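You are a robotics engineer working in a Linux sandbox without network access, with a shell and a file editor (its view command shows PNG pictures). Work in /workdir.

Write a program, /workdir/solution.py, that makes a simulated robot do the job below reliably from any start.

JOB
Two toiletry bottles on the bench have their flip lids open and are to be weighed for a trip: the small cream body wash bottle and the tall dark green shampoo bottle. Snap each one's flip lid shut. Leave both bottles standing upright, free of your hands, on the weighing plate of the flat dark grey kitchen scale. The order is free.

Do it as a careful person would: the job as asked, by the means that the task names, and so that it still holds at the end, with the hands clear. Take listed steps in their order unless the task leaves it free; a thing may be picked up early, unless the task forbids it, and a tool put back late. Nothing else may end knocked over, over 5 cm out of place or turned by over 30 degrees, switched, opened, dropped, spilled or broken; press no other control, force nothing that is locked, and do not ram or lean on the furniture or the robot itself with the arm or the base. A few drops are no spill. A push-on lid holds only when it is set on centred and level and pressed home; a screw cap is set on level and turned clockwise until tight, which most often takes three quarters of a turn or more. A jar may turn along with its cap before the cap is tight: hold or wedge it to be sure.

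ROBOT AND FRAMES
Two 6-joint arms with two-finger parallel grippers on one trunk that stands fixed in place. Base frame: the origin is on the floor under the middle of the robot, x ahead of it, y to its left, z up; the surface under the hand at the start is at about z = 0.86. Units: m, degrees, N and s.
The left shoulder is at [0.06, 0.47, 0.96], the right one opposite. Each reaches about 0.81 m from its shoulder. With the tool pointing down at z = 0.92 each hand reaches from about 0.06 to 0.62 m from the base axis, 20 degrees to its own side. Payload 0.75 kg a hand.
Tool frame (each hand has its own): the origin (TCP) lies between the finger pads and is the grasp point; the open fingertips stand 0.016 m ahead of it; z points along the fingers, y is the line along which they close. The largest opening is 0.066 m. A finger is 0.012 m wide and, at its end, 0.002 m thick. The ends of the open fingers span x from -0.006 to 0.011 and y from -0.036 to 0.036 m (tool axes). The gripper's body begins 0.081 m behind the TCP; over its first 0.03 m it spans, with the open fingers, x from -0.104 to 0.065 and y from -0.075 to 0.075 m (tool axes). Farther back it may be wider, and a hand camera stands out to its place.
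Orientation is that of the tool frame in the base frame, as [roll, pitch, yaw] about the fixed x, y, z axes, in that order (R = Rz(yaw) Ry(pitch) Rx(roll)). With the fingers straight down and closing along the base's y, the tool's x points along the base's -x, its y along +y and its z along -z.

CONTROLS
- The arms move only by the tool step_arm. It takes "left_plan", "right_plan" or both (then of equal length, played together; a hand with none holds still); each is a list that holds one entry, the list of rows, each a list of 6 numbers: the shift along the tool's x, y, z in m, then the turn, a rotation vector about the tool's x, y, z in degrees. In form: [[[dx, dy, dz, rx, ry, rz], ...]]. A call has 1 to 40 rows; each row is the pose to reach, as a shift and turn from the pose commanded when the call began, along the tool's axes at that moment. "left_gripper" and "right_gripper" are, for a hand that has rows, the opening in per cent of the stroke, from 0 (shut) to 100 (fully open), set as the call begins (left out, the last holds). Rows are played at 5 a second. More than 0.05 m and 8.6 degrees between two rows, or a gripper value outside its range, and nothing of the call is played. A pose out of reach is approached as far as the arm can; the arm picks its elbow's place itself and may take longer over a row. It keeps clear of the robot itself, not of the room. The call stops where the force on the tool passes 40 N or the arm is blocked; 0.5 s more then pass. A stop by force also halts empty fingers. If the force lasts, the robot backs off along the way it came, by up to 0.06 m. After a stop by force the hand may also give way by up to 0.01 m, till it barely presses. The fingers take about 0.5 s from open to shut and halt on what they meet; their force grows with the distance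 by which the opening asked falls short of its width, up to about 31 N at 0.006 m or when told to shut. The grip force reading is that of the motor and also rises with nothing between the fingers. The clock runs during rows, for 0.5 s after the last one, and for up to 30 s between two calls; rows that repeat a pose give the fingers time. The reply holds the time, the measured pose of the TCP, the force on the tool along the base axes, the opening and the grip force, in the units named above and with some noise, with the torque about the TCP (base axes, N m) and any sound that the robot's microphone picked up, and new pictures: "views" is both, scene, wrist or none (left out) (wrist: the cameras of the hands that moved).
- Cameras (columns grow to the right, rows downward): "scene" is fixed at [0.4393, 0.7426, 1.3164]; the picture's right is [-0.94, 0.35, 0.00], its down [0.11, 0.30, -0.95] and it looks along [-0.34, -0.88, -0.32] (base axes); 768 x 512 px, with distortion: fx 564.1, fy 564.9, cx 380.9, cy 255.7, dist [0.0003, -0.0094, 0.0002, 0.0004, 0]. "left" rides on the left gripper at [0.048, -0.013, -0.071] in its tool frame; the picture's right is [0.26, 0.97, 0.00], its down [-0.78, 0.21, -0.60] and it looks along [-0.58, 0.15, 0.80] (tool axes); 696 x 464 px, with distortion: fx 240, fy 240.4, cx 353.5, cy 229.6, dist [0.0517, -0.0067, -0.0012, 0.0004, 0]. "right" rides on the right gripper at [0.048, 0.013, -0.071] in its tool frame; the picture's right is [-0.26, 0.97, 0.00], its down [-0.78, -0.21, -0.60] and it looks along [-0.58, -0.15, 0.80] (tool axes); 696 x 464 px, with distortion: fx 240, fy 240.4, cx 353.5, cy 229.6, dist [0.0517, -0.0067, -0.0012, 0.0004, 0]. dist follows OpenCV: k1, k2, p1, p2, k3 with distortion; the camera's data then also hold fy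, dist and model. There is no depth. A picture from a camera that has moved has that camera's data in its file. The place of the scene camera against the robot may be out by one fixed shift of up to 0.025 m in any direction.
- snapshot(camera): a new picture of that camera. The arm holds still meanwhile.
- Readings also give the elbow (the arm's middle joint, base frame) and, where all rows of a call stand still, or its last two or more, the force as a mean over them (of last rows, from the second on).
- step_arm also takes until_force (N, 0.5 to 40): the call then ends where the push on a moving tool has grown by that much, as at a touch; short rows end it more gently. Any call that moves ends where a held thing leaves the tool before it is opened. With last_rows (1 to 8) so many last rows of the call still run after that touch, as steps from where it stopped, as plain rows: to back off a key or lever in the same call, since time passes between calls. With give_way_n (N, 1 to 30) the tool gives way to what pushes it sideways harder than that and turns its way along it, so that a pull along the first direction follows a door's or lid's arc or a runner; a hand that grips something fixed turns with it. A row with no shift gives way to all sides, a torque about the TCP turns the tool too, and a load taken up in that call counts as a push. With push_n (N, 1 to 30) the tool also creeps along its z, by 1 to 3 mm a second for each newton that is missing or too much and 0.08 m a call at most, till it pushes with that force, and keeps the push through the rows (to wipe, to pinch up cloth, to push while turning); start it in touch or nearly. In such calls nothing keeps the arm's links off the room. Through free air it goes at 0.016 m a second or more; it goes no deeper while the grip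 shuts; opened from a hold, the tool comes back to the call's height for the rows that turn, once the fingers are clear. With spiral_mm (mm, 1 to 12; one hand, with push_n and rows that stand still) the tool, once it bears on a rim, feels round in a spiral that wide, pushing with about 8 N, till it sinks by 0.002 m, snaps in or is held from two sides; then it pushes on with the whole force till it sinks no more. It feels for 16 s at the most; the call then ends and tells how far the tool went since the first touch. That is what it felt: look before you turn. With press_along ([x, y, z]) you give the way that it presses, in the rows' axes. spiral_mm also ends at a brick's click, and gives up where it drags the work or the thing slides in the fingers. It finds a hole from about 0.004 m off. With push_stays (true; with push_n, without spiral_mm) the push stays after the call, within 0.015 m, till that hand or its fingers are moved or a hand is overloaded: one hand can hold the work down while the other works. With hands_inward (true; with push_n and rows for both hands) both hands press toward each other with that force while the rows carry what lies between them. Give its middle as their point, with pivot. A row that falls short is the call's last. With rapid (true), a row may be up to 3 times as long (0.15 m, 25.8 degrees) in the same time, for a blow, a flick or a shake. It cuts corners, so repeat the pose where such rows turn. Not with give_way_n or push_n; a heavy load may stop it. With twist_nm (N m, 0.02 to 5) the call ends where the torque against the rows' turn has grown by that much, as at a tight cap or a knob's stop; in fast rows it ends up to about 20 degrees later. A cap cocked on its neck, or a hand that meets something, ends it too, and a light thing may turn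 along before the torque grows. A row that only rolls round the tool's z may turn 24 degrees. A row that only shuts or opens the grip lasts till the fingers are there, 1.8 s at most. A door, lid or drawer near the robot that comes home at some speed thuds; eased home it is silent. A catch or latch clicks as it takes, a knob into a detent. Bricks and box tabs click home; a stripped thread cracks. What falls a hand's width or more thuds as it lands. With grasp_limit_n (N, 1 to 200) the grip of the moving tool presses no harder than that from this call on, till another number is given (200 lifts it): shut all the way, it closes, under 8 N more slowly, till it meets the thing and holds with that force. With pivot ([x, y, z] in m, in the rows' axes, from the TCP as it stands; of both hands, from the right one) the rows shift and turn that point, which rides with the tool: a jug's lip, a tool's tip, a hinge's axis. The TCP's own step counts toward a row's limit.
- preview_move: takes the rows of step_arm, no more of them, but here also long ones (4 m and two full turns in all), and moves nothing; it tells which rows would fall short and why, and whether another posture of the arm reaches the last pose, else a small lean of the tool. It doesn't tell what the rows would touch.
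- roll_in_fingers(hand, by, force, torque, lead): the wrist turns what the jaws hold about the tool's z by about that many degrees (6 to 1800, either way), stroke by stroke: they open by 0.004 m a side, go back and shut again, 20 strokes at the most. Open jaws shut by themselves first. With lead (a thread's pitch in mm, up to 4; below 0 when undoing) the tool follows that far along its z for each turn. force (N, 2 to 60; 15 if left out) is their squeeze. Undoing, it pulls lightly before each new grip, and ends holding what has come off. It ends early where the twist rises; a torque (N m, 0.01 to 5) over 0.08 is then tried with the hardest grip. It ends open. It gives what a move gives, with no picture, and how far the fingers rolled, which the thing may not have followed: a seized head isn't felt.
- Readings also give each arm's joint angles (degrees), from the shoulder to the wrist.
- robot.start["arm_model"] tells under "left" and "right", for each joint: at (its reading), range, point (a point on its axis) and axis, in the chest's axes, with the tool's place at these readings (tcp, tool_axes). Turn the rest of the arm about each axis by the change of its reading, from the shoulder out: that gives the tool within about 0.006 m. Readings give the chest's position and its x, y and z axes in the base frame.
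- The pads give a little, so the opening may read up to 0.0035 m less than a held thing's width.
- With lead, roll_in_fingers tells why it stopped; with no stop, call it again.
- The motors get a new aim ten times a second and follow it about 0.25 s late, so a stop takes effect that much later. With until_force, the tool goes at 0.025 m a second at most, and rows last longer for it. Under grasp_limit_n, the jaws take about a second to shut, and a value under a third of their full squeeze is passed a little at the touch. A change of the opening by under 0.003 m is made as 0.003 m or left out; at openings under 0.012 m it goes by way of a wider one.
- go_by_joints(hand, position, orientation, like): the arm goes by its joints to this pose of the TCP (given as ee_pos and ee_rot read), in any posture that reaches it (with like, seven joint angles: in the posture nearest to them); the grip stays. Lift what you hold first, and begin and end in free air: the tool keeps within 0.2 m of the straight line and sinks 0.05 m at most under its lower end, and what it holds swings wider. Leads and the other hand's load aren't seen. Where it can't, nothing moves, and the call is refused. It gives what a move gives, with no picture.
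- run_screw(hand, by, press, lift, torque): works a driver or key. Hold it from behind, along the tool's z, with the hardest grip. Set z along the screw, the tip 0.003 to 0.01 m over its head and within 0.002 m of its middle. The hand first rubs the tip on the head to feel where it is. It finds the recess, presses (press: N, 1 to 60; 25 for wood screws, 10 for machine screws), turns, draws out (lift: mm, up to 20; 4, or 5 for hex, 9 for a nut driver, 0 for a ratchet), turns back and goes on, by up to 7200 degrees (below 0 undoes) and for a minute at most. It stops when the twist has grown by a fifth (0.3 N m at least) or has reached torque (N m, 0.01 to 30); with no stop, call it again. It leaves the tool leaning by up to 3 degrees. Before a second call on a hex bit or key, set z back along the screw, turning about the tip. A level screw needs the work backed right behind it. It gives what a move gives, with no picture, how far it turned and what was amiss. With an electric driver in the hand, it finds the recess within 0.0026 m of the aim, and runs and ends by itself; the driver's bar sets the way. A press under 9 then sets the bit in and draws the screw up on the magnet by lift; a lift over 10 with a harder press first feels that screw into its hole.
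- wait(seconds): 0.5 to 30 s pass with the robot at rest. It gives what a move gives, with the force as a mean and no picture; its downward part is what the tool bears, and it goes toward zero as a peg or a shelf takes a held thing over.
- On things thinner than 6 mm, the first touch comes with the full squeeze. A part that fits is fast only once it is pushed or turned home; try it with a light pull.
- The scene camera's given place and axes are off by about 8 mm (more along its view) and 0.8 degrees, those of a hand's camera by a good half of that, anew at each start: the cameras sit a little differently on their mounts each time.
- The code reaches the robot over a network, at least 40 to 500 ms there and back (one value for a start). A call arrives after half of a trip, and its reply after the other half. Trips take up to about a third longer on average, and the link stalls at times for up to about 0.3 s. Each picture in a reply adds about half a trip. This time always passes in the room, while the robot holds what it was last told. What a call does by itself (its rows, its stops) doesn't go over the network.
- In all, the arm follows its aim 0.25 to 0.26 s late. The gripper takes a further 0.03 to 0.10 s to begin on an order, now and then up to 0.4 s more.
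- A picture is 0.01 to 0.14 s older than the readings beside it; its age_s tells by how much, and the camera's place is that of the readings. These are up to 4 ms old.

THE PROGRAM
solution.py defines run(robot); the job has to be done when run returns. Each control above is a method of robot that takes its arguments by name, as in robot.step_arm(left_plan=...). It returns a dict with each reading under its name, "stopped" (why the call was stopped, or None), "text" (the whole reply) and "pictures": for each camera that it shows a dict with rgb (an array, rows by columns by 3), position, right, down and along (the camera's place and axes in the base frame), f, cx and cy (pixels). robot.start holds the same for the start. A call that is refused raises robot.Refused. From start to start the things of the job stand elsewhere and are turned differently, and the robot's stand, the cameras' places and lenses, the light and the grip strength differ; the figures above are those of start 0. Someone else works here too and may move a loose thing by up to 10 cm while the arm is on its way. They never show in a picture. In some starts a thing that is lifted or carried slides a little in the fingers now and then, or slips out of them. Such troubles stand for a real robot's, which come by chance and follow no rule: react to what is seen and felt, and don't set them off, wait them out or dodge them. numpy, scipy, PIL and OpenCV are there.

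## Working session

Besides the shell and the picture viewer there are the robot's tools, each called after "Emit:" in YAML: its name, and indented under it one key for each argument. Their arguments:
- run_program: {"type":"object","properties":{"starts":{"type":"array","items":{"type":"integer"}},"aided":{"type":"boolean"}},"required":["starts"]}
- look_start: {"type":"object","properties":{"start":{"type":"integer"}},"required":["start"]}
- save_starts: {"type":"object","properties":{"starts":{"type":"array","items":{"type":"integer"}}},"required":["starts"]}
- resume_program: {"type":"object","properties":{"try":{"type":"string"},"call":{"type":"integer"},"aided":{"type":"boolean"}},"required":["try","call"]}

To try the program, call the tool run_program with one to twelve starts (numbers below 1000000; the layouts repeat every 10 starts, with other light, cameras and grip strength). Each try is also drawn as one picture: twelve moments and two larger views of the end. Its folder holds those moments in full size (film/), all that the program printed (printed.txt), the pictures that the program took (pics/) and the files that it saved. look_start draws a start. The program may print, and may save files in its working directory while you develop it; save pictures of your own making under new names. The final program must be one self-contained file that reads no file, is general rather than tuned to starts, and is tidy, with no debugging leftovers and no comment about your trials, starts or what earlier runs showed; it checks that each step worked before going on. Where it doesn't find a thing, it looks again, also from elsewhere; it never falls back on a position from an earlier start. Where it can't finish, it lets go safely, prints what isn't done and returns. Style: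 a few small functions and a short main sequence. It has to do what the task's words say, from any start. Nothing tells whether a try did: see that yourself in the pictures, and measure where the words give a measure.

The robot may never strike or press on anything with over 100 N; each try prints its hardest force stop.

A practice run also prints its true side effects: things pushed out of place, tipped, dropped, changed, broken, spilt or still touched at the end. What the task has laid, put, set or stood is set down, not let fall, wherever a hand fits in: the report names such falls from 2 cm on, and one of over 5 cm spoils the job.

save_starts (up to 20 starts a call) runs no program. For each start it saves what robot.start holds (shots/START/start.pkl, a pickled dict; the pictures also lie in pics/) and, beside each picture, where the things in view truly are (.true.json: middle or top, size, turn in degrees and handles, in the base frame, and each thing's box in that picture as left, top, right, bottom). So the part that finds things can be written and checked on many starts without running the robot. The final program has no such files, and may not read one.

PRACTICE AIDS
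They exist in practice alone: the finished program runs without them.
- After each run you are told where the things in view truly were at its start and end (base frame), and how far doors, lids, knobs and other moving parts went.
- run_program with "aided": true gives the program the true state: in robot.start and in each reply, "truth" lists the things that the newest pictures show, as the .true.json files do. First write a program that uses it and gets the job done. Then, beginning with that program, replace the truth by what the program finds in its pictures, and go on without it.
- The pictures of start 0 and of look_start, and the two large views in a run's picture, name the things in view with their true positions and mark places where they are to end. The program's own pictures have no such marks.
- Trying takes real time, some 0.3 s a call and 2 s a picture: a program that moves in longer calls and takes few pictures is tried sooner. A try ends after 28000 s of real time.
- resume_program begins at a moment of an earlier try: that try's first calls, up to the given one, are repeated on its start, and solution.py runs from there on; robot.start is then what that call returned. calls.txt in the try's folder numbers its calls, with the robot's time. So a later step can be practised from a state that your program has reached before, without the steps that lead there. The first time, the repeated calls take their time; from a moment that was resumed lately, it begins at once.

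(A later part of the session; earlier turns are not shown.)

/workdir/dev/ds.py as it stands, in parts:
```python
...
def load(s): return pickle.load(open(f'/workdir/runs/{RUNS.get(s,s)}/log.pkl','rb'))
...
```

```bash
cd /workdir/runs; ls 021_start208/pics | head -6; ls 021_start208/pics | wc -l; cat 021_start208/pics/$(ls 021_start208/pics | grep json | sed -n 20p) | head -c 700; echo; for s in 200 201 202 203 204 205 206 207 208 209; do echo "$s snapshots $(grep -c snapshot 021_start$s/calls.txt) steps $(grep -c step_arm 021_start$s/calls.txt)"; done; cat /workdir/dev/p_log.py
```

```text
000_left.json
000_left.png
000_right.json
000_right.png
000_scene.json
000_scene.png
168
{"position": [0.3879, 0.1457, 1.0279], "right": [0.3089, 0.9114, -0.272], "down": [0.3992, 0.1354, 0.9068], "along": [0.8632, -0.3887, -0.322], "f": 240.0, "cx": 353.5, "cy": 229.6, "fy": 240.4, "dist": [0.0517, -0.0067, -0.0012, 0.0004, 0], "model": "radial", "age_s": 0.037}
200 snapshots 62 steps 126
201 snapshots 70 steps 144
202 snapshots 59 steps 108
203 snapshots 59 steps 133
204 snapshots 60 steps 123
205 snapshots 61 steps 115
206 snapshots 62 steps 139
207 snapshots 63 steps 125
208 snapshots 81 steps 211
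209 snapshots 62 steps 106
import pickle, time, traceback
_f=open('log.txt','w'); LOG=[]; _T={}; _depth=[0]
def say(*a): _f.write('  '*_depth[0]+' '.join(str(x) for x in a)+'\n'); _f.flush()
_N={'body wash':'body wash bottle','shampoo':'shampoo bottle','scale':'kitchen scale','fallen body wash':'body wash bottle','fallen shampoo':'shampoo bottle'}
def _tr(name):
    t=_T.get(_N[name])
    if not t: return ''
    if name=='scale': return f"T {t['centre'][:2]} yaw {(t['yaw']-90)%360:.0f}"
    return f"T {t['centre'][:2]} {t['foot_top_z']} tilt {t['tilt']} yaw {(t['yaw']+90)%360:.0f} lid {_T.get(_N[name]+' flip lid',{}).get('now')}"
def _ps(p): return f"{np.round(p[:3],4).tolist()} tilt {np.degrees(p[3:5]).round(1).tolist()} yaw {np.degrees(p[5])%360:.0f} lid {np.degrees(p[6]):.1f}"
_cur=['body wash']; _last={}
def _wrap(cls,name,after=None,before=None):
    f=getattr(cls,name)
    def g(self,*a,**k):
        if before: before(self,*a,**k); _depth[0]+=1
        try: r=f(self,*a,**k)
        finally:
            if before: _depth[0]-=1
        if after: after(self,r,*a,**k)
        return r
    setattr(cls,name,g)
def _up(r): _T.update({t['name']:t for t in r.get('truth') or []})
def _step(self,r,rows,opening,*a,**k):
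    _up(self.reply); ex=[x for x in self.reply['text'].split('\n') if not x.startswith(('left','right','chest','clock','stops so'))]
    if ex or self.stopped: say('!!',self.side,self.reply['clock'],self.reply['stopped'],ex,self.reply[self.side+'_ft_force'])
def _move(self,r,pos,axes,speed=0.1,opening=None):
    p,A=self.pose; say('mv',self.side[0],self.reply['clock'],np.round(pos,3).tolist(),'err',np.round((p-pos)*1000,1).tolist(),round(np.degrees(np.linalg.norm(Rotation.from_matrix(A@axes.T).as_rotvec())),1),'w',self.width,'F',np.round(self.reply[self.side+'_ft_force']).tolist(),_tr(_cur[0]) if speed<0.09 or opening is not None else '')
def _view(self,r,*a):
    _last['v']=len(LOG); LOG.append(dict(side=self.side,picture=r.picture,eye=r.eye,axes=r.axes,hidden=[np.float32(h) for h in r.hidden],truth=dict(_T),raw=self.raw,width=self.width,offsets=self.offsets,clock=self.reply['clock']))
def _find(self,r,view,*a): LOG[-1].update(name=self.name,roll=getattr(self,'roll',None),prior=self.pose.copy(),floor=self.floor,fit=r and r.pose)
def _look(self,r,arm,thing): say('LOOK',_last['v'],arm.side[0],thing.name+(' fallen%d'%np.degrees(thing.roll) if hasattr(thing,'roll') else ''),round(r,2),_ps(thing.pose),'|',_tr(thing.name),'off',np.degrees(arm.offsets).round(1).tolist())
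def _hand(self,r,arm,thing): LOG[-1].update(name=thing.name,fit=thing.pose.copy(),floor=thing.floor); say('HAND',_last['v'],_ps(thing.pose),'rel',np.round((thing.top-arm.pose[0])*1000,1).tolist(),'|',_tr(thing.name))
def _search(self,r,*a):
    f=max(r,key=lambda f:f.match,default=None); say('search',_last['v'],self.name,f and (round(f.match,2),_ps(f.pose)))
def _ax(self,r,arm,bottle):
    e=Rotation.from_matrix(r).as_euler('ZYZ'); say('axes swing,pitch,roll',np.degrees([e[0]-arm.azimuth(bottle.top),e[1]-np.pi/2,e[2]]).round().tolist(),'lean',np.degrees(np.arcsin(jaw(bottle,r)[2])).round(),'hinge rel',round((np.degrees(bottle.pose[5]-e[0])+180)%360-180),'strain',arm.strain(bottle.top,r).round(1))
_wrap(Arm,'step',_step); _wrap(Arm,'move',_move); _wrap(Arm,'view',_view); _wrap(Thing,'find',_find); _wrap(Fallen,'find',_find); _wrap(Thing,'search',_search)
_wrap(Arm,'grip',lambda s,r,o,*a: say('grip',o,s.width,s.reply[s.side+'_gripper_force'],_tr(_cur[0])))
_wrap(Job,'look',_look); _wrap(Job,'look_in_hand',_hand); _wrap(Job,'pinch_axes',_ax); _wrap(Job,'grasp_axes',_ax); _wrap(Job,'lever_axes',_ax)
def _hd(n):
    def b(self,*a,**k):
        for x in a:
            if isinstance(x,Thing) and x.hinged: _cur[0]=x.name
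        say('>',n,*[x.name for x in a if isinstance(x,Thing)])
    return b
for _n in list(vars(Job)):
    if _n in 'discover inspect approach back_off raise_lid lift_lid press_lid shut_lid transfer weigh finish stand_up recheck find_fallen'.split(): _wrap(Job,_n,before=_hd(_n))
_wrap(Job,'watch',lambda s,r,h,seen: say('WATCH',_last['v'],LOG[-1].get('fit') is not None and _ps(LOG[-1]['fit']),'moved' if seen is not None and r is not seen else '','|',_tr('scale')))
_run=run
def run(robot):
    t=time.time(); _up(robot.start); snap=robot.snapshot
    def snapshot(**k):
        r=snap(**k); _up(r); return r
    robot.snapshot=snapshot
    try: _run(robot)
    except BaseException: say(traceback.format_exc()); raise
    finally: say('END real',round(time.time()-t),'cpu',round(time.process_time())); pickle.dump(LOG,open('log.pkl','wb'))
```

```bash
cd /workdir/runs; cat > ../dev/mont.py <<'P'
import sys,glob,json,cv2,numpy as np
run,a,b=sys.argv[1],int(sys.argv[2]),int(sys.argv[3])
fs=sorted(glob.glob(f'/workdir/runs/{run}/pics/*.png'))[3:][a:b]
t=[]
for f in fs:
    im=cv2.resize(cv2.imread(f)[0:400,120:580],(230,200),interpolation=cv2.INTER_AREA)
    p=json.load(open(f[:-3]+'json'))['position']
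    cv2.putText(im,f.split('/')[-1][:5]+' %.2f %.2f %.3f'%tuple(p),(2,12),0,0.42,(0,255,255),1); t.append(im)
while len(t)%6: t.append(0*t[0])
cv2.imwrite('/workdir/dev/mont.png',np.vstack([np.hstack(t[i:i+6]) for i in range(0,len(t),6)]))
P
python ../dev/mont.py 021_start208 20 56; sed -n 70,200p 021_start208/calls.txt | awk '{printf "%s:%s%s ", $1,$2,substr($4,1,2)}'
```

```text
70:139.6sn 71:143.7st 72:145.9st 73:146.1sn 74:149.3st 75:149.4sn 76:151.3st 77:152.6st 78:153.8st 79:155.0st 80:156.2st 81:157.4st 82:158.7st 83:159.9st 84:160.0sn 85:162.8st 86:164.1st 87:165.3st 88:166.5st 89:167.7st 90:168.9st 91:170.1st 92:171.3st 93:172.6st 94:172.7sn 95:175.3st 96:176.5st 97:177.8st 98:179.0st 99:180.2st 100:180.3sn 101:182.9st 102:185.2st 103:185.3sn 104:186.6st 105:186.7sn 106:188.4st 107:188.5sn 108:188.8sn 109:197.0st 110:197.1sn 111:198.8st 112:198.9sn 113:200.5st 114:200.7sn 115:201.1sn 116:203.6st 117:206.4st 118:209.6st 119:212.4st 120:214.3st 121:217.2st 122:217.3sn 123:219.1st 124:222.1st 125:224.9st 126:225.0sn 127:228.2st 128:228.4sn 129:228.8sn 130:231.7st 131:233.7st 132:233.8sn 133:237.2st 134:238.5st 135:239.7st 136:240.9st 137:242.1st 138:243.3st 139:244.5st 140:245.9st 141:247.1st 142:247.2sn 143:249.2st 144:250.6st 145:251.8st 146:253.0st 147:254.2st 148:255.4st 149:256.6st 150:257.8st 151:259.1st 152:260.4st 153:260.5sn 154:263.7st 155:264.9st 156:266.1st 157:267.3st 158:268.5st 159:269.7st 160:271.0st 161:272.2st 162:273.4st 163:273.5sn 164:280.2st 165:280.3sn 166:283.4st 167:285.0st 168:285.1sn 169:286.4st 170:286.5sn 171:288.0st 172:288.1sn 173:288.4sn 174:290.6st 175:290.7sn 176:292.3st 177:292.4sn 178:292.8sn 179:295.3st 180:296.3st 181:298.1st 182:299.9st 183:302.9st 184:303.0sn 185:306.5st 186:313.1st 187:317.4st 188:317.5sn 189:321.0st 190:322.2st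 191:323.4st 192:323.5sn 193:325.8st 194:327.0st 195:328.2st 196:329.4st 197:329.6sn 198:332.4st 199:333.7st 200:334.9st 
```

View /workdir/dev/mont.png

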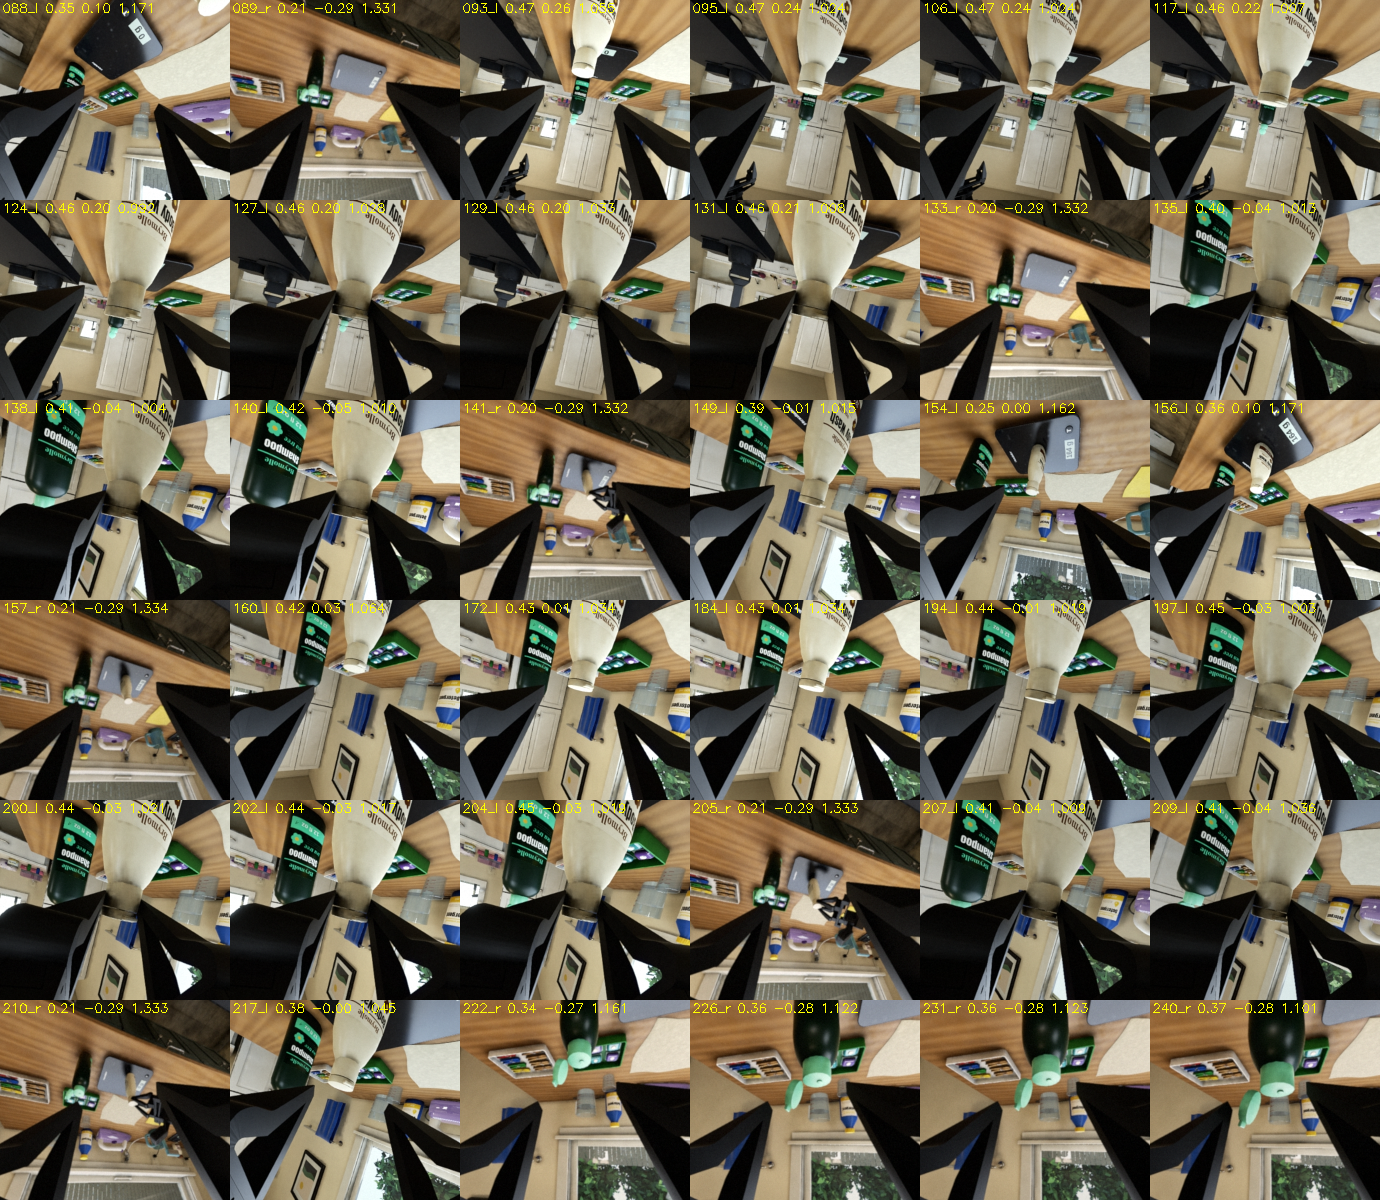

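```bash
cd /workdir/runs; python ../dev/mont.py 021_start201 18 60
```

```text
(no output)
```

View /workdir/dev/mont.png

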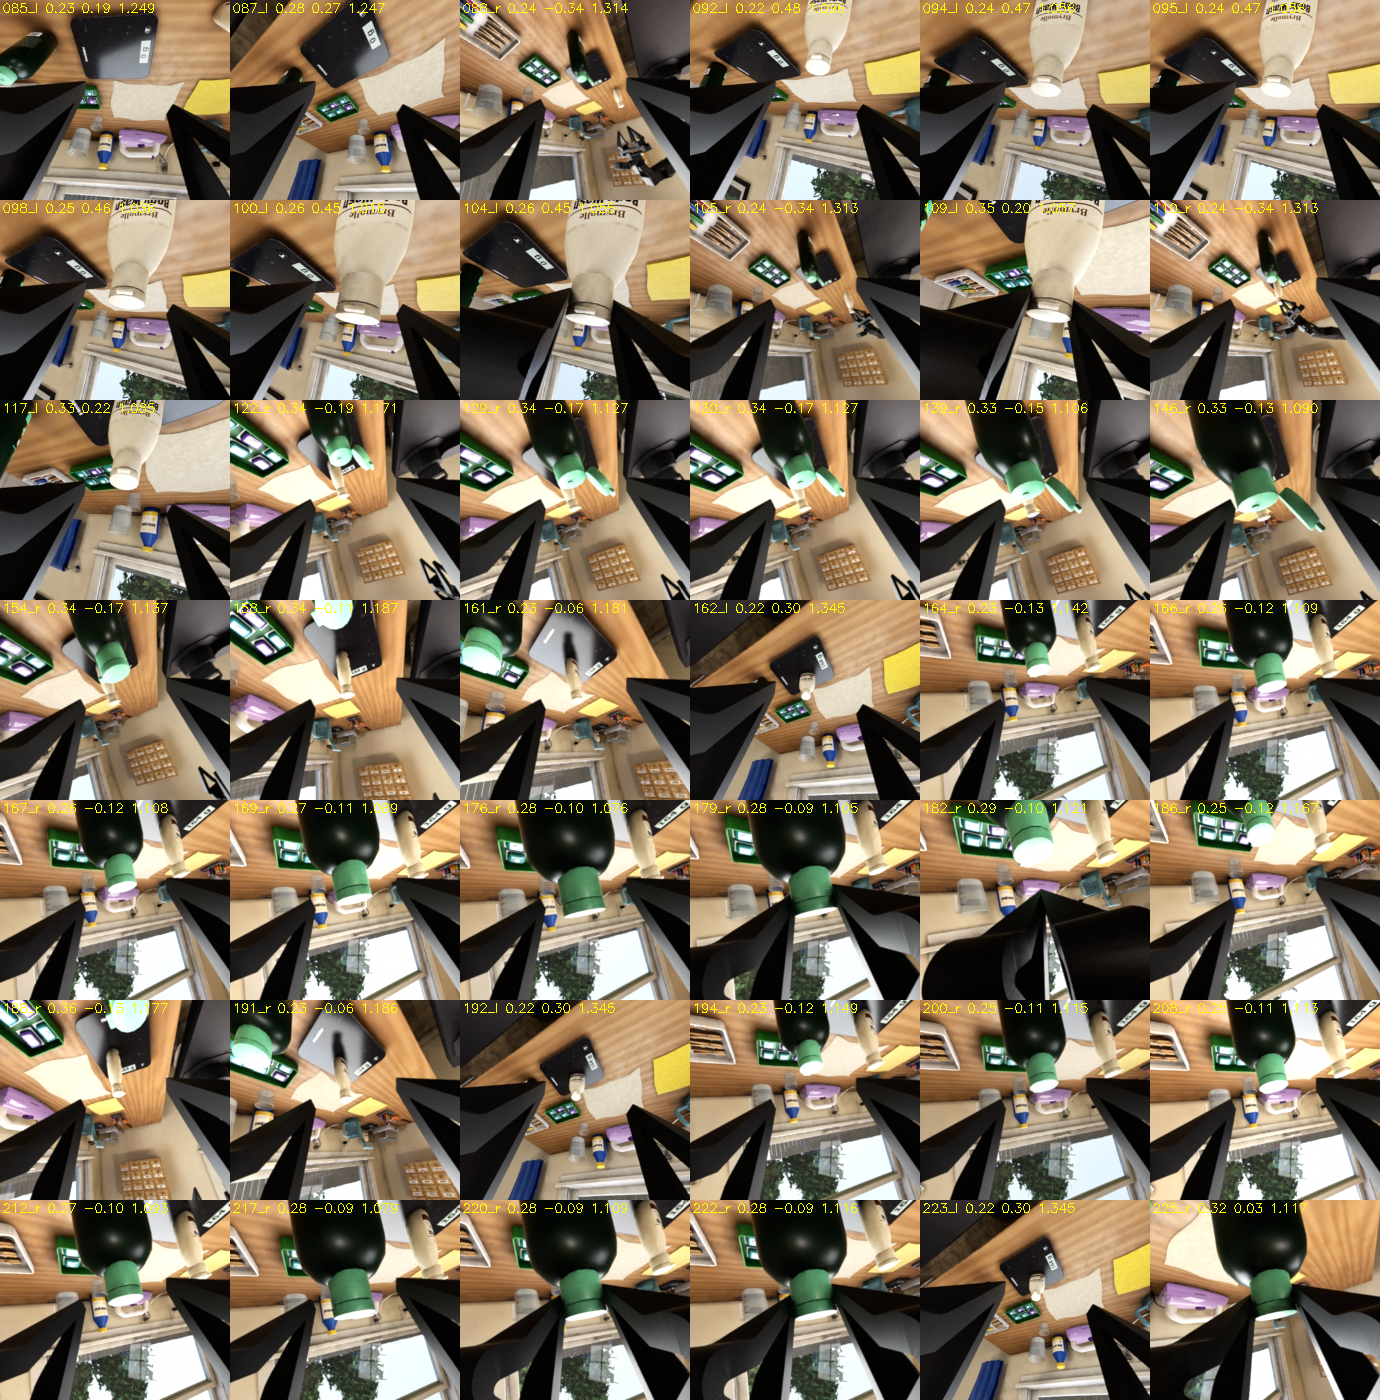

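Emit:
run_program:
  starts: [3310,4421,5532,6643,7754,8865,9976,10087,21198,32209,43316,54428]

```text
start 3310: the program ran to its end; ended at 383 s after 170 calls; force stops 0; side effects: none; picture: runs/022_start3310/film.png
truly, at the start (base frame, m): body wash bottle flip lid middle [0.314, 0.333, 1.002], turned to 110.0 degrees (shut 0.0, open 150.0); body wash bottle middle [0.32, 0.31, 0.923], turned 15.0 degrees; kitchen scale pan top [0.35, 0.072, 0.878], turned 180.0 degrees; shampoo bottle flip lid middle [0.334, -0.097, 1.072], turned to 110.0 degrees (shut 0.0, open 150.0); shampoo bottle middle [0.327, -0.074, 0.958], turned -162.0 degrees; kitchen scale tare button middle [0.295, 0.176, 0.879], slid to -0.0 (shut 0.0, open 0.002); clothespin jaw middle [0.475, -0.368, 0.869], turned to -0.0 degrees (shut 0.0, open 14.0); clothespin middle [0.483, -0.371, 0.869], turned -89.0 degrees; clothespin jaw middle [0.503, -0.372, 0.869], turned to -0.0 degrees (shut 0.0, open 14.0); clothespin middle [0.511, -0.375, 0.869], turned -88.0 degrees; clothespin jaw middle [0.531, -0.367, 0.869], turned to -0.0 degrees (shut 0.0, open 14.0); kitchen scale middle [0.35, 0.09, 0.869], turned 180.0 degrees; clothespin middle [0.539, -0.37, 0.869], turned -87.0 degrees; peg tray middle [0.53, -0.325, 0.872], turned -90.0 degrees; clothespin jaw middle [0.559, -0.37, 0.869], turned to -0.0 degrees (shut 0.0, open 14.0); clothespin middle [0.567, -0.374, 0.869], turned -94.0 degrees
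truly, at the end (base frame, m): body wash bottle flip lid middle [0.382, 0.101, 1.009], turned to 0.0 degrees (shut 0.0, open 150.0); body wash bottle middle [0.382, 0.102, 0.941], turned 21.0 degrees; kitchen scale pan top [0.35, 0.072, 0.878], turned 180.0 degrees; shampoo bottle flip lid middle [0.326, 0.045, 1.079], turned to -0.0 degrees (shut 0.0, open 150.0); shampoo bottle middle [0.326, 0.044, 0.976], turned -173.0 degrees; kitchen scale tare button middle [0.295, 0.176, 0.879], slid to -0.0 (shut 0.0, open 0.002)
truly, parts that move: body wash bottle flip lid turns from 0 (shut) to 150 (open) degrees: 110 at the start, -0 to 110 on the way, 0 at the end; shampoo bottle flip lid turns from 0 (shut) to 150 (open) degrees: 110 at the start, 0 to 110 on the way, -0 at the end; kitchen scale tare button slides from 0 (shut) to 2 (open) mm: -0 at the start, -0 to -0 on the way, -0 at the end; clothespin jaw turns from 0 (shut) to 14 (open) degrees: -0 at the start, -0 to -0 on the way, -0 at the end; clothespin jaw turns from 0 (shut) to 14 (open) degrees: -0 at the start, -0 to -0 on the way, -0 at the end; clothespin jaw turns from 0 (shut) to 14 (open) degrees: -0 at the start, -0 to -0 on the way, -0 at the end; clothespin jaw turns from 0 (shut) to 14 (open) degrees: -0 at the start, -0 to -0 on the way, -0 at the end; clothespin jaw turns from 0 (shut) to 14 (open) degrees: -0 at the start, -0 to -0 on the way, -0 at the end

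start 4421: the program ran to its end; ended at 357 s after 197 calls; force stops 0; side effects: none; picture: runs/022_start4421/film.png
truly, at the start (base frame, m): body wash bottle flip lid middle [0.353, 0.393, 1.002], turned to 110.0 degrees (shut 0.0, open 150.0); body wash bottle middle [0.331, 0.402, 0.923], turned -111.0 degrees; kitchen scale pan top [0.4, 0.122, 0.878], turned 180.0 degrees; shampoo bottle flip lid middle [0.341, -0.058, 1.072], turned to 110.0 degrees (shut 0.0, open 150.0); shampoo bottle middle [0.365, -0.058, 0.958], turned 89.0 degrees; kitchen scale tare button middle [0.345, 0.226, 0.879], slid to -0.0 (shut 0.0, open 0.002); kitchen scale middle [0.4, 0.14, 0.869], turned 180.0 degrees; clothespin middle [0.533, -0.321, 0.869], turned -89.0 degrees; clothespin jaw middle [0.553, -0.322, 0.869], turned to -0.0 degrees (shut 0.0, open 14.0); clothespin middle [0.561, -0.325, 0.869], turned -88.0 degrees; clothespin jaw middle [0.581, -0.317, 0.869], turned to -0.0 degrees (shut 0.0, open 14.0); clothespin middle [0.589, -0.32, 0.869], turned -87.0 degrees; clothespin middle [0.533, -0.23, 0.869], turned -86.0 degrees; clothespin jaw middle [0.609, -0.32, 0.869], turned to -0.0 degrees (shut 0.0, open 14.0); peg tray middle [0.58, -0.275, 0.872], turned -90.0 degrees
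truly, at the end (base frame, m): body wash bottle flip lid middle [0.427, 0.152, 1.009], turned to -0.0 degrees (shut 0.0, open 150.0); body wash bottle middle [0.427, 0.151, 0.941], turned -110.0 degrees; kitchen scale pan top [0.4, 0.122, 0.878], turned 180.0 degrees; shampoo bottle flip lid middle [0.376, 0.095, 1.079], turned to 0.0 degrees (shut 0.0, open 150.0); shampoo bottle middle [0.376, 0.095, 0.976], turned 115.0 degrees; kitchen scale tare button middle [0.345, 0.226, 0.879], slid to -0.0 (shut 0.0, open 0.002); kitchen scale middle [0.4, 0.14, 0.869], turned 180.0 degrees
truly, parts that move: body wash bottle flip lid turns from 0 (shut) to 150 (open) degrees: 110 at the start, -0 to 110 on the way, -0 at the end; shampoo bottle flip lid turns from 0 (shut) to 150 (open) degrees: 110 at the start, 0 to 110 on the way, 0 at the end; kitchen scale tare button slides from 0 (shut) to 2 (open) mm: -0 at the start, -0 to -0 on the way, -0 at the end; clothespin jaw turns from 0 (shut) to 14 (open) degrees: -0 at the start, -0 to -0 on the way, -0 at the end; clothespin jaw turns from 0 (shut) to 14 (open) degrees: -0 at the start, -0 to -0 on the way, -0 at the end; clothespin jaw turns from 0 (shut) to 14 (open) degrees: -0 at the start, -0 to -0 on the way, -0 at the end; clothespin jaw turns from 0 (shut) to 14 (open) degrees: -0 at the start, -0 to -0 on the way, -0 at the end; clothespin jaw turns from 0 (shut) to 14 (open) degrees: -0 at the start, -0 to -0 on the way, -0 at the end

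start 5532: the program ran to its end; ended at 344 s after 194 calls; force stops 0; side effects: none; picture: runs/022_start5532/film.png
truly, at the start (base frame, m): body wash bottle flip lid middle [0.403, 0.31, 1.002], turned to 110.0 degrees (shut 0.0, open 150.0); body wash bottle middle [0.379, 0.313, 0.923], turned -97.0 degrees; kitchen scale pan top [0.4, 0.072, 0.878], turned 180.0 degrees; shampoo bottle flip lid middle [0.354, -0.094, 1.072], turned to 110.0 degrees (shut 0.0, open 150.0); shampoo bottle middle [0.338, -0.076, 0.958], turned -138.0 degrees; kitchen scale tare button middle [0.345, 0.176, 0.879], slid to -0.0 (shut 0.0, open 0.002); kitchen scale middle [0.4, 0.09, 0.869], turned 180.0 degrees; clothespin middle [0.533, -0.371, 0.869], turned -89.0 degrees; clothespin jaw middle [0.553, -0.372, 0.869], turned to -0.0 degrees (shut 0.0, open 14.0); clothespin middle [0.561, -0.375, 0.869], turned -88.0 degrees; clothespin jaw middle [0.581, -0.367, 0.869], turned to -0.0 degrees (shut 0.0, open 14.0); clothespin middle [0.589, -0.37, 0.869], turned -87.0 degrees; peg tray middle [0.58, -0.325, 0.872], turned -90.0 degrees; clothespin jaw middle [0.609, -0.37, 0.869], turned to -0.0 degrees (shut 0.0, open 14.0); clothespin middle [0.617, -0.374, 0.869], turned -94.0 degrees
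truly, at the end (base frame, m): body wash bottle flip lid middle [0.428, 0.101, 1.009], turned to 0.0 degrees (shut 0.0, open 150.0); body wash bottle middle [0.429, 0.101, 0.941], turned -117.0 degrees; kitchen scale pan top [0.4, 0.072, 0.878], turned -180.0 degrees; shampoo bottle flip lid middle [0.375, 0.052, 1.079], turned to -0.0 degrees (shut 0.0, open 150.0); shampoo bottle middle [0.375, 0.051, 0.976], turned -174.0 degrees; kitchen scale tare button middle [0.345, 0.176, 0.879], slid to -0.0 (shut 0.0, open 0.002)
truly, parts that move: body wash bottle flip lid turns from 0 (shut) to 150 (open) degrees: 110 at the start, -0 to 110 on the way, 0 at the end; shampoo bottle flip lid turns from 0 (shut) to 150 (open) degrees: 110 at the start, -0 to 110 on the way, -0 at the end; kitchen scale tare button slides from 0 (shut) to 2 (open) mm: -0 at the start, -0 to -0 on the way, -0 at the end; clothespin jaw turns from 0 (shut) to 14 (open) degrees: -0 at the start, -0 to -0 on the way, -0 at the end; clothespin jaw turns from 0 (shut) to 14 (open) degrees: -0 at the start, -0 to -0 on the way, -0 at the end; clothespin jaw turns from 0 (shut) to 14 (open) degrees: -0 at the start, -0 to -0 on the way, -0 at the end; clothespin jaw turns from 0 (shut) to 14 (open) degrees: -0 at the start, -0 to -0 on the way, -0 at the end; clothespin jaw turns from 0 (shut) to 14 (open) degrees: -0 at the start, -0 to -0 on the way, -0 at the end

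start 6643: the program ran to its end; ended at 348 s after 197 calls; force stops 0; side effects: none; picture: runs/022_start6643/film.png
truly, at the start (base frame, m): body wash bottle flip lid middle [0.389, 0.384, 1.002], turned to 110.0 degrees (shut 0.0, open 150.0); body wash bottle middle [0.413, 0.382, 0.923], turned 85.0 degrees; kitchen scale pan top [0.4, 0.172, 0.878], turned 180.0 degrees; shampoo bottle flip lid middle [0.386, -0.117, 1.072], turned to 110.0 degrees (shut 0.0, open 150.0); shampoo bottle middle [0.408, -0.108, 0.958], turned 112.0 degrees; kitchen scale tare button middle [0.345, 0.276, 0.879], slid to -0.0 (shut 0.0, open 0.002); kitchen scale middle [0.4, 0.19, 0.869], turned 180.0 degrees; clothespin jaw middle [0.553, -0.272, 0.869], turned to -0.0 degrees (shut 0.0, open 14.0); clothespin middle [0.561, -0.275, 0.869], turned -88.0 degrees
truly, at the end (base frame, m): body wash bottle flip lid middle [0.432, 0.203, 1.009], turned to -0.0 degrees (shut 0.0, open 150.0); body wash bottle middle [0.431, 0.204, 0.941], turned 62.0 degrees; kitchen scale pan top [0.4, 0.172, 0.878], turned 180.0 degrees; shampoo bottle flip lid middle [0.369, 0.148, 1.079], turned to 0.0 degrees (shut 0.0, open 150.0); shampoo bottle middle [0.369, 0.147, 0.976], turned 156.0 degrees; kitchen scale tare button middle [0.345, 0.276, 0.879], slid to -0.0 (shut 0.0, open 0.002); kitchen scale middle [0.4, 0.19, 0.869], turned 180.0 degrees
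truly, parts that move: body wash bottle flip lid turns from 0 (shut) to 150 (open) degrees: 110 at the start, 0 to 110 on the way, -0 at the end; shampoo bottle flip lid turns from 0 (shut) to 150 (open) degrees: 110 at the start, -0 to 110 on the way, 0 at the end; kitchen scale tare button slides from 0 (shut) to 2 (open) mm: -0 at the start, -0 to -0 on the way, -0 at the end; clothespin jaw turns from 0 (shut) to 14 (open) degrees: -0 at the start, -0 to -0 on the way, -0 at the end; clothespin jaw turns from 0 (shut) to 14 (open) degrees: -0 at the start, -0 to -0 on the way, -0 at the end; clothespin jaw turns from 0 (shut) to 14 (open) degrees: -0 at the start, -0 to -0 on the way, -0 at the end; clothespin jaw turns from 0 (shut) to 14 (open) degrees: -0 at the start, -0 to -0 on the way, -0 at the end; clothespin jaw turns from 0 (shut) to 14 (open) degrees: -0 at the start, -0 to -0 on the way, -0 at the end

start 7754: the program ran to its end; ended at 112 s after 34 calls; force stops 0; side effects: none; picture: runs/022_start7754/film.png
truly, at the start (base frame, m): body wash bottle flip lid middle [0.322, 0.362, 1.002], turned to 110.0 degrees (shut 0.0, open 150.0); body wash bottle middle [0.315, 0.339, 0.923], turned -17.0 degrees; kitchen scale pan top [0.35, 0.022, 0.878], turned 180.0 degrees; shampoo bottle flip lid middle [0.355, -0.142, 1.072], turned to 110.0 degrees (shut 0.0, open 150.0); shampoo bottle middle [0.359, -0.166, 0.958], turned 10.0 degrees; kitchen scale tare button middle [0.295, 0.126, 0.879], slid to -0.0 (shut 0.0, open 0.002); clothespin jaw middle [0.475, -0.418, 0.869], turned to -0.0 degrees (shut 0.0, open 14.0); clothespin middle [0.483, -0.421, 0.869], turned -89.0 degrees; clothespin jaw middle [0.503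, -0.422, 0.869], turned to -0.0 degrees (shut 0.0, open 14.0); clothespin middle [0.511, -0.425, 0.869], turned -88.0 degrees; kitchen scale middle [0.35, 0.04, 0.869], turned 180.0 degrees; clothespin jaw middle [0.475, -0.327, 0.869], turned to -0.0 degrees (shut 0.0, open 14.0); clothespin middle [0.483, -0.33, 0.869], turned -86.0 degrees; clothespin jaw middle [0.531, -0.417, 0.869], turned to -0.0 degrees (shut 0.0, open 14.0); clothespin middle [0.539, -0.42, 0.869], turned -87.0 degrees; clothespin jaw middle [0.503, -0.322, 0.869], turned to -0.0 degrees (shut 0.0, open 14.0)
truly, at the end (base frame, m): body wash bottle flip lid middle [0.322, 0.362, 1.002], turned to 110.0 degrees (shut 0.0, open 150.0); body wash bottle middle [0.315, 0.339, 0.923], turned -17.0 degrees; kitchen scale pan top [0.35, 0.022, 0.878], turned 180.0 degrees; shampoo bottle flip lid middle [0.355, -0.142, 1.072], turned to 110.0 degrees (shut 0.0, open 150.0); shampoo bottle middle [0.359, -0.166, 0.958], turned 10.0 degrees
truly, parts that move: body wash bottle flip lid turns from 0 (shut) to 150 (open) degrees: 110 at the start, 110 to 110 on the way, 110 at the end; shampoo bottle flip lid turns from 0 (shut) to 150 (open) degrees: 110 at the start, 110 to 110 on the way, 110 at the end; kitchen scale tare button slides from 0 (shut) to 2 (open) mm: -0 at the start, -0 to -0 on the way, -0 at the end; clothespin jaw turns from 0 (shut) to 14 (open) degrees: -0 at the start, -0 to -0 on the way, -0 at the end; clothespin jaw turns from 0 (shut) to 14 (open) degrees: -0 at the start, -0 to -0 on the way, -0 at the end; clothespin jaw turns from 0 (shut) to 14 (open) degrees: -0 at the start, -0 to -0 on the way, -0 at the end; clothespin jaw turns from 0 (shut) to 14 (open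) degrees: -0 at the start, -0 to -0 on the way, -0 at the end; clothespin jaw turns from 0 (shut) to 14 (open) degrees: -0 at the start, -0 to -0 on the way, -0 at the end
Not done: shutting and weighing both bottles (the body wash was not found)

start 8865: the program ran to its end; ended at 1494 s after 390 calls; force stops 0; side effects: none; picture: runs/022_start8865/film.png
truly, at the start (base frame, m): body wash bottle flip lid middle [0.471, 0.261, 1.002], turned to 110.0 degrees (shut 0.0, open 150.0); body wash bottle middle [0.447, 0.256, 0.923], turned -79.0 degrees; kitchen scale pan top [0.4, 0.072, 0.878], turned 180.0 degrees; shampoo bottle flip lid middle [0.299, -0.214, 1.072], turned to 110.0 degrees (shut 0.0, open 150.0); shampoo bottle middle [0.321, -0.204, 0.958], turned 115.0 degrees; clothespin jaw middle [0.525, -0.368, 0.869], turned to -0.0 degrees (shut 0.0, open 14.0); clothespin middle [0.533, -0.371, 0.869], turned -89.0 degrees; clothespin jaw middle [0.553, -0.372, 0.869], turned to -0.0 degrees (shut 0.0, open 14.0); clothespin middle [0.561, -0.375, 0.869], turned -88.0 degrees; rechargeable battery middle [0.56, 0.627, 0.889], turned -90.0 degrees; kitchen scale tare button middle [0.345, 0.176, 0.879], slid to -0.0 (shut 0.0, open 0.002); clothespin jaw middle [0.525, -0.277, 0.869], turned to -0.0 degrees (shut 0.0, open 14.0); clothespin jaw middle [0.581, -0.367, 0.869], turned to -0.0 degrees (shut 0.0, open 14.0); yellow washcloth middle [0.593, 0.463, 0.863], its own corners [[0.498, 0.55, 0.863], [0.505, 0.373, 0.863], [0.682, 0.379, 0.864], [0.676, 0.555, 0.863]], 100% lying open; clothespin middle [0.533, -0.28, 0.869], turned -86.0 degrees; rechargeable battery middle [0.56, 0.66, 0.889], turned -90.0 degrees
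truly, at the end (base frame, m): body wash bottle flip lid middle [0.471, 0.261, 1.002], turned to 110.0 degrees (shut 0.0, open 150.0); body wash bottle middle [0.447, 0.256, 0.923], turned -79.0 degrees; kitchen scale pan top [0.4, 0.072, 0.878], turned 180.0 degrees; shampoo bottle flip lid middle [0.299, -0.214, 1.072], turned to 110.0 degrees (shut 0.0, open 150.0); shampoo bottle middle [0.321, -0.204, 0.958], turned 115.0 degrees; kitchen scale tare button middle [0.345, 0.176, 0.879], slid to -0.0 (shut 0.0, open 0.002)
truly, parts that move: body wash bottle flip lid turns from 0 (shut) to 150 (open) degrees: 110 at the start, 110 to 110 on the way, 110 at the end; shampoo bottle flip lid turns from 0 (shut) to 150 (open) degrees: 110 at the start, 110 to 110 on the way, 110 at the end; clothespin jaw turns from 0 (shut) to 14 (open) degrees: -0 at the start, -0 to -0 on the way, -0 at the end; clothespin jaw turns from 0 (shut) to 14 (open) degrees: -0 at the start, -0 to -0 on the way, -0 at the end; kitchen scale tare button slides from 0 (shut) to 2 (open) mm: -0 at the start, -0 to -0 on the way, -0 at the end; clothespin jaw turns from 0 (shut) to 14 (open) degrees: -0 at the start, -0 to -0 on the way, -0 at the end; clothespin jaw turns from 0 (shut) to 14 (open) degrees: -0 at the start, -0 to -0 on the way, -0 at the end; clothespin jaw turns from 0 (shut) to 14 (open) degrees: -0 at the start, -0 to -0 on the way, -0 at the end
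Not done: shutting and weighing the shampoo (the shampoo was not found)
Not done: shutting and weighing the body wash (row 14 steps farther than a row can; nothing moved)

start 9976: the program ran to its end; ended at 400 s after 203 calls; force stops 0; side effects: none; picture: runs/022_start9976/film.png
truly, at the start (base frame, m): body wash bottle flip lid middle [0.524, 0.271, 1.002], turned to 110.0 degrees (shut 0.0, open 150.0); body wash bottle middle [0.527, 0.295, 0.923], turned 173.0 degrees; kitchen scale pan top [0.55, 0.022, 0.878], turned 180.0 degrees; shampoo bottle flip lid middle [0.608, -0.28, 1.072], turned to 110.0 degrees (shut 0.0, open 150.0); shampoo bottle middle [0.595, -0.3, 0.958], turned -33.0 degrees
truly, at the end (base frame, m): body wash bottle flip lid middle [0.522, 0.054, 1.009], turned to 0.0 degrees (shut 0.0, open 150.0); body wash bottle middle [0.522, 0.053, 0.941], turned -153.0 degrees; kitchen scale pan top [0.55, 0.022, 0.878], turned -180.0 degrees; shampoo bottle flip lid middle [0.571, -0.004, 1.079], turned to -0.0 degrees (shut 0.0, open 150.0); shampoo bottle middle [0.571, -0.003, 0.976], turned -34.0 degrees
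truly, parts that move: body wash bottle flip lid turns from 0 (shut) to 150 (open) degrees: 110 at the start, -0 to 110 on the way, 0 at the end; shampoo bottle flip lid turns from 0 (shut) to 150 (open) degrees: 110 at the start, 0 to 110 on the way, -0 at the end; kitchen scale tare button slides from 0 (shut) to 2 (open) mm: -0 at the start, -0 to -0 on the way, -0 at the end; middle bench drawer slides from 0 (shut) to 360 (open) mm: 0 at the start, 0 to 0 on the way, 0 at the end; clothespin jaw turns from 0 (shut) to 14 (open) degrees: -0 at the start, -0 to -0 on the way, -0 at the end; clothespin jaw turns from 0 (shut) to 14 (open) degrees: -0 at the start, -0 to -0 on the way, -0 at the end; clothespin jaw turns from 0 (shut) to 14 (open) degrees: -0 at the start, -0 to -0 on the way, -0 at the end; clothespin jaw turns from 0 (shut) to 14 (open) degrees: -0 at the start, -0 to -0 on the way, -0 at the end

start 10087: the program ran to its end; ended at 361 s after 161 calls; force stops 0; side effects: none; picture: runs/022_start10087/film.png
truly, at the start (base frame, m): body wash bottle flip lid middle [0.454, 0.334, 1.002], turned to 110.0 degrees (shut 0.0, open 150.0); body wash bottle middle [0.443, 0.312, 0.923], turned -26.0 degrees; kitchen scale pan top [0.45, 0.072, 0.878], turned 180.0 degrees; shampoo bottle flip lid middle [0.474, -0.036, 1.072], turned to 110.0 degrees (shut 0.0, open 150.0); shampoo bottle middle [0.473, -0.06, 0.958], turned -2.0 degrees; kitchen scale tare button middle [0.395, 0.176, 0.879], slid to -0.0 (shut 0.0, open 0.002); kitchen scale middle [0.45, 0.09, 0.869], turned 180.0 degrees; clothespin middle [0.583, -0.371, 0.869], turned -89.0 degrees; clothespin jaw middle [0.603, -0.372, 0.869], turned to -0.0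 degrees (shut 0.0, open 14.0); clothespin middle [0.611, -0.375, 0.869], turned -88.0 degrees; clothespin middle [0.583, -0.28, 0.869], turned -86.0 degrees
truly, at the end (base frame, m): body wash bottle flip lid middle [0.486, 0.099, 1.009], turned to 0.0 degrees (shut 0.0, open 150.0); body wash bottle middle [0.485, 0.1, 0.941], turned 9.0 degrees; kitchen scale pan top [0.45, 0.072, 0.878], turned 180.0 degrees; shampoo bottle flip lid middle [0.426, 0.046, 1.079], turned to 0.0 degrees (shut 0.0, open 150.0); shampoo bottle middle [0.426, 0.047, 0.976], turned -11.0 degrees; kitchen scale tare button middle [0.395, 0.176, 0.879], slid to -0.0 (shut 0.0, open 0.002)
truly, parts that move: body wash bottle flip lid turns from 0 (shut) to 150 (open) degrees: 110 at the start, -0 to 110 on the way, 0 at the end; shampoo bottle flip lid turns from 0 (shut) to 150 (open) degrees: 110 at the start, -0 to 110 on the way, 0 at the end; kitchen scale tare button slides from 0 (shut) to 2 (open) mm: -0 at the start, -0 to -0 on the way, -0 at the end; clothespin jaw turns from 0 (shut) to 14 (open) degrees: -0 at the start, -0 to -0 on the way, -0 at the end; middle bench drawer slides from 0 (shut) to 360 (open) mm: 0 at the start, 0 to 0 on the way, 0 at the end; clothespin jaw turns from 0 (shut) to 14 (open) degrees: -0 at the start, -0 to -0 on the way, -0 at the end; clothespin jaw turns from 0 (shut) to 14 (open) degrees: -0 at the start, -0 to -0 on the way, -0 at the end; clothespin jaw turns from 0 (shut) to 14 (open) degrees: -0 at the start, -0 to -0 on the way, -0 at the end

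start 21198: the program ran to its end; ended at 350 s after 193 calls; force stops 0; side effects: none; picture: runs/022_start21198/film.png
truly, at the start (base frame, m): body wash bottle flip lid middle [0.459, 0.1, 1.002], turned to 110.0 degrees (shut 0.0, open 150.0); body wash bottle middle [0.469, 0.122, 0.923], turned 154.0 degrees; kitchen scale pan top [0.5, -0.128, 0.878], turned 180.0 degrees; shampoo bottle flip lid middle [0.464, -0.315, 1.072], turned to 110.0 degrees (shut 0.0, open 150.0); shampoo bottle middle [0.467, -0.291, 0.958], turned 174.0 degrees; kitchen scale middle [0.5, -0.11, 0.869], turned 180.0 degrees
truly, at the end (base frame, m): body wash bottle flip lid middle [0.47, -0.102, 1.009], turned to -0.0 degrees (shut 0.0, open 150.0); body wash bottle middle [0.47, -0.103, 0.941], turned -167.0 degrees; kitchen scale pan top [0.5, -0.128, 0.878], turned 180.0 degrees; shampoo bottle flip lid middle [0.529, -0.154, 1.079], turned to -0.0 degrees (shut 0.0, open 150.0); shampoo bottle middle [0.529, -0.154, 0.976], turned 159.0 degrees
truly, parts that move: body wash bottle flip lid turns from 0 (shut) to 150 (open) degrees: 110 at the start, -0 to 110 on the way, -0 at the end; shampoo bottle flip lid turns from 0 (shut) to 150 (open) degrees: 110 at the start, 0 to 110 on the way, -0 at the end; kitchen scale tare button slides from 0 (shut) to 2 (open) mm: -0 at the start, -0 to -0 on the way, -0 at the end; clothespin jaw turns from 0 (shut) to 14 (open) degrees: -0 at the start, -0 to -0 on the way, -0 at the end; clothespin jaw turns from 0 (shut) to 14 (open) degrees: -0 at the start, -0 to -0 on the way, -0 at the end; clothespin jaw turns from 0 (shut) to 14 (open) degrees: -0 at the start, -0 to -0 on the way, -0 at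 the end; middle bench drawer slides from 0 (shut) to 360 (open) mm: 0 at the start, 0 to 0 on the way, 0 at the end; clothespin jaw turns from 0 (shut) to 14 (open) degrees: -0 at the start, -0 to -0 on the way, -0 at the end

start 32209: the program ran to its end; ended at 332 s after 177 calls; force stops 0; side effects: none; picture: runs/022_start32209/film.png
truly, at the start (base frame, m): body wash bottle flip lid middle [0.501, 0.257, 1.002], turned to 110.0 degrees (shut 0.0, open 150.0); body wash bottle middle [0.522, 0.269, 0.923], turned 121.0 degrees; kitchen scale pan top [0.5, 0.072, 0.878], turned 180.0 degrees; shampoo bottle flip lid middle [0.512, -0.226, 1.072], turned to 110.0 degrees (shut 0.0, open 150.0); shampoo bottle middle [0.512, -0.202, 0.958], turned -180.0 degrees; kitchen scale tare button middle [0.445, 0.176, 0.879], slid to -0.0 (shut 0.0, open 0.002)
truly, at the end (base frame, m): body wash bottle flip lid middle [0.534, 0.1, 1.009], turned to -0.0 degrees (shut 0.0, open 150.0); body wash bottle middle [0.534, 0.1, 0.941], turned 88.0 degrees; kitchen scale pan top [0.5, 0.072, 0.878], turned 180.0 degrees; shampoo bottle flip lid middle [0.473, 0.054, 1.079], turned to -0.0 degrees (shut 0.0, open 150.0); shampoo bottle middle [0.473, 0.053, 0.976], turned 176.0 degrees; kitchen scale tare button middle [0.445, 0.176, 0.879], slid to -0.0 (shut 0.0, open 0.002)
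truly, parts that move: body wash bottle flip lid turns from 0 (shut) to 150 (open) degrees: 110 at the start, -0 to 110 on the way, -0 at the end; shampoo bottle flip lid turns from 0 (shut) to 150 (open) degrees: 110 at the start, -0 to 110 on the way, -0 at the end; kitchen scale tare button slides from 0 (shut) to 2 (open) mm: -0 at the start, -0 to -0 on the way, -0 at the end; middle bench drawer slides from 0 (shut) to 360 (open) mm: 0 at the start, 0 to 0 on the way, 0 at the end; clothespin jaw turns from 0 (shut) to 14 (open) degrees: -0 at the start, -0 to -0 on the way, -0 at the end; clothespin jaw turns from 0 (shut) to 14 (open) degrees: -0 at the start, -0 to -0 on the way, -0 at the end; clothespin jaw turns from 0 (shut) to 14 (open) degrees: -0 at the start, -0 to -0 on the way, -0 at the end; clothespin jaw turns from 0 (shut) to 14 (open) degrees: -0 at the start, -0 to -0 on the way, -0 at the end

start 43316: the program ran to its end; ended at 461 s after 203 calls; force stops 0; side effects: none; picture: runs/022_start43316/film.png
truly, at the start (base frame, m): body wash bottle flip lid middle [0.524, 0.271, 1.002], turned to 110.0 degrees (shut 0.0, open 150.0); body wash bottle middle [0.527, 0.295, 0.923], turned 173.0 degrees; kitchen scale pan top [0.55, 0.022, 0.878], turned 180.0 degrees; shampoo bottle flip lid middle [0.608, -0.28, 1.072], turned to 110.0 degrees (shut 0.0, open 150.0); shampoo bottle middle [0.595, -0.3, 0.958], turned -33.0 degrees
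truly, at the end (base frame, m): body wash bottle flip lid middle [0.518, 0.049, 1.009], turned to -0.0 degrees (shut 0.0, open 150.0); body wash bottle middle [0.518, 0.049, 0.941], turned -154.0 degrees; kitchen scale pan top [0.55, 0.022, 0.878], turned -180.0 degrees; shampoo bottle flip lid middle [0.58, -0.005, 1.079], turned to 0.0 degrees (shut 0.0, open 150.0); shampoo bottle middle [0.58, -0.004, 0.976], turned -16.0 degrees
truly, parts that move: body wash bottle flip lid turns from 0 (shut) to 150 (open) degrees: 110 at the start, -0 to 110 on the way, -0 at the end; shampoo bottle flip lid turns from 0 (shut) to 150 (open) degrees: 110 at the start, 0 to 110 on the way, 0 at the end; kitchen scale tare button slides from 0 (shut) to 2 (open) mm: -0 at the start, -0 to -0 on the way, -0 at the end; middle bench drawer slides from 0 (shut) to 360 (open) mm: 0 at the start, 0 to 0 on the way, 0 at the end; clothespin jaw turns from 0 (shut) to 14 (open) degrees: -0 at the start, -0 to -0 on the way, -0 at the end; clothespin jaw turns from 0 (shut) to 14 (open) degrees: -0 at the start, -0 to -0 on the way, -0 at the end; clothespin jaw turns from 0 (shut) to 14 (open) degrees: -0 at the start, -0 to -0 on the way, -0 at the end; clothespin jaw turns from 0 (shut) to 14 (open) degrees: -0 at the start, -0 to -0 on the way, -0 at the end

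start 54428: the program ran to its end; ended at 423 s after 223 calls; force stops 0; side effects: none; picture: runs/022_start54428/film.png
truly, at the start (base frame, m): body wash bottle flip lid middle [0.459, 0.1, 1.002], turned to 110.0 degrees (shut 0.0, open 150.0); body wash bottle middle [0.469, 0.122, 0.923], turned 154.0 degrees; kitchen scale pan top [0.5, -0.128, 0.878], turned 180.0 degrees; shampoo bottle flip lid middle [0.464, -0.315, 1.072], turned to 110.0 degrees (shut 0.0, open 150.0); shampoo bottle middle [0.467, -0.291, 0.958], turned 174.0 degrees; kitchen scale tare button middle [0.445, -0.024, 0.879], slid to -0.0 (shut 0.0, open 0.002); kitchen scale middle [0.5, -0.11, 0.869], turned 180.0 degrees
truly, at the end (base frame, m): body wash bottle flip lid middle [0.473, -0.105, 1.009], turned to -0.0 degrees (shut 0.0, open 150.0); body wash bottle middle [0.472, -0.104, 0.941], turned 69.0 degrees; kitchen scale pan top [0.5, -0.128, 0.878], turned 180.0 degrees; shampoo bottle flip lid middle [0.532, -0.152, 1.079], turned to -0.0 degrees (shut 0.0, open 150.0); shampoo bottle middle [0.532, -0.152, 0.976], turned 158.0 degrees
truly, parts that move: body wash bottle flip lid turns from 0 (shut) to 150 (open) degrees: 110 at the start, 0 to 110 on the way, -0 at the end; shampoo bottle flip lid turns from 0 (shut) to 150 (open) degrees: 110 at the start, 0 to 110 on the way, -0 at the end; kitchen scale tare button slides from 0 (shut) to 2 (open) mm: -0 at the start, -0 to -0 on the way, -0 at the end; middle bench drawer slides from 0 (shut) to 360 (open) mm: 0 at the start, 0 to 0 on the way, 0 at the end; clothespin jaw turns from 0 (shut) to 14 (open) degrees: -0 at the start, -0 to -0 on the way, -0 at the end; clothespin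 jaw turns from 0 (shut) to 14 (open) degrees: -0 at the start, -0 to -0 on the way, -0 at the end; clothespin jaw turns from 0 (shut) to 14 (open) degrees: -0 at the start, -0 to -0 on the way, -0 at the end; clothespin jaw turns from 0 (shut) to 14 (open) degrees: -0 at the start, -0 to -0 on the way, -0 at the end
```

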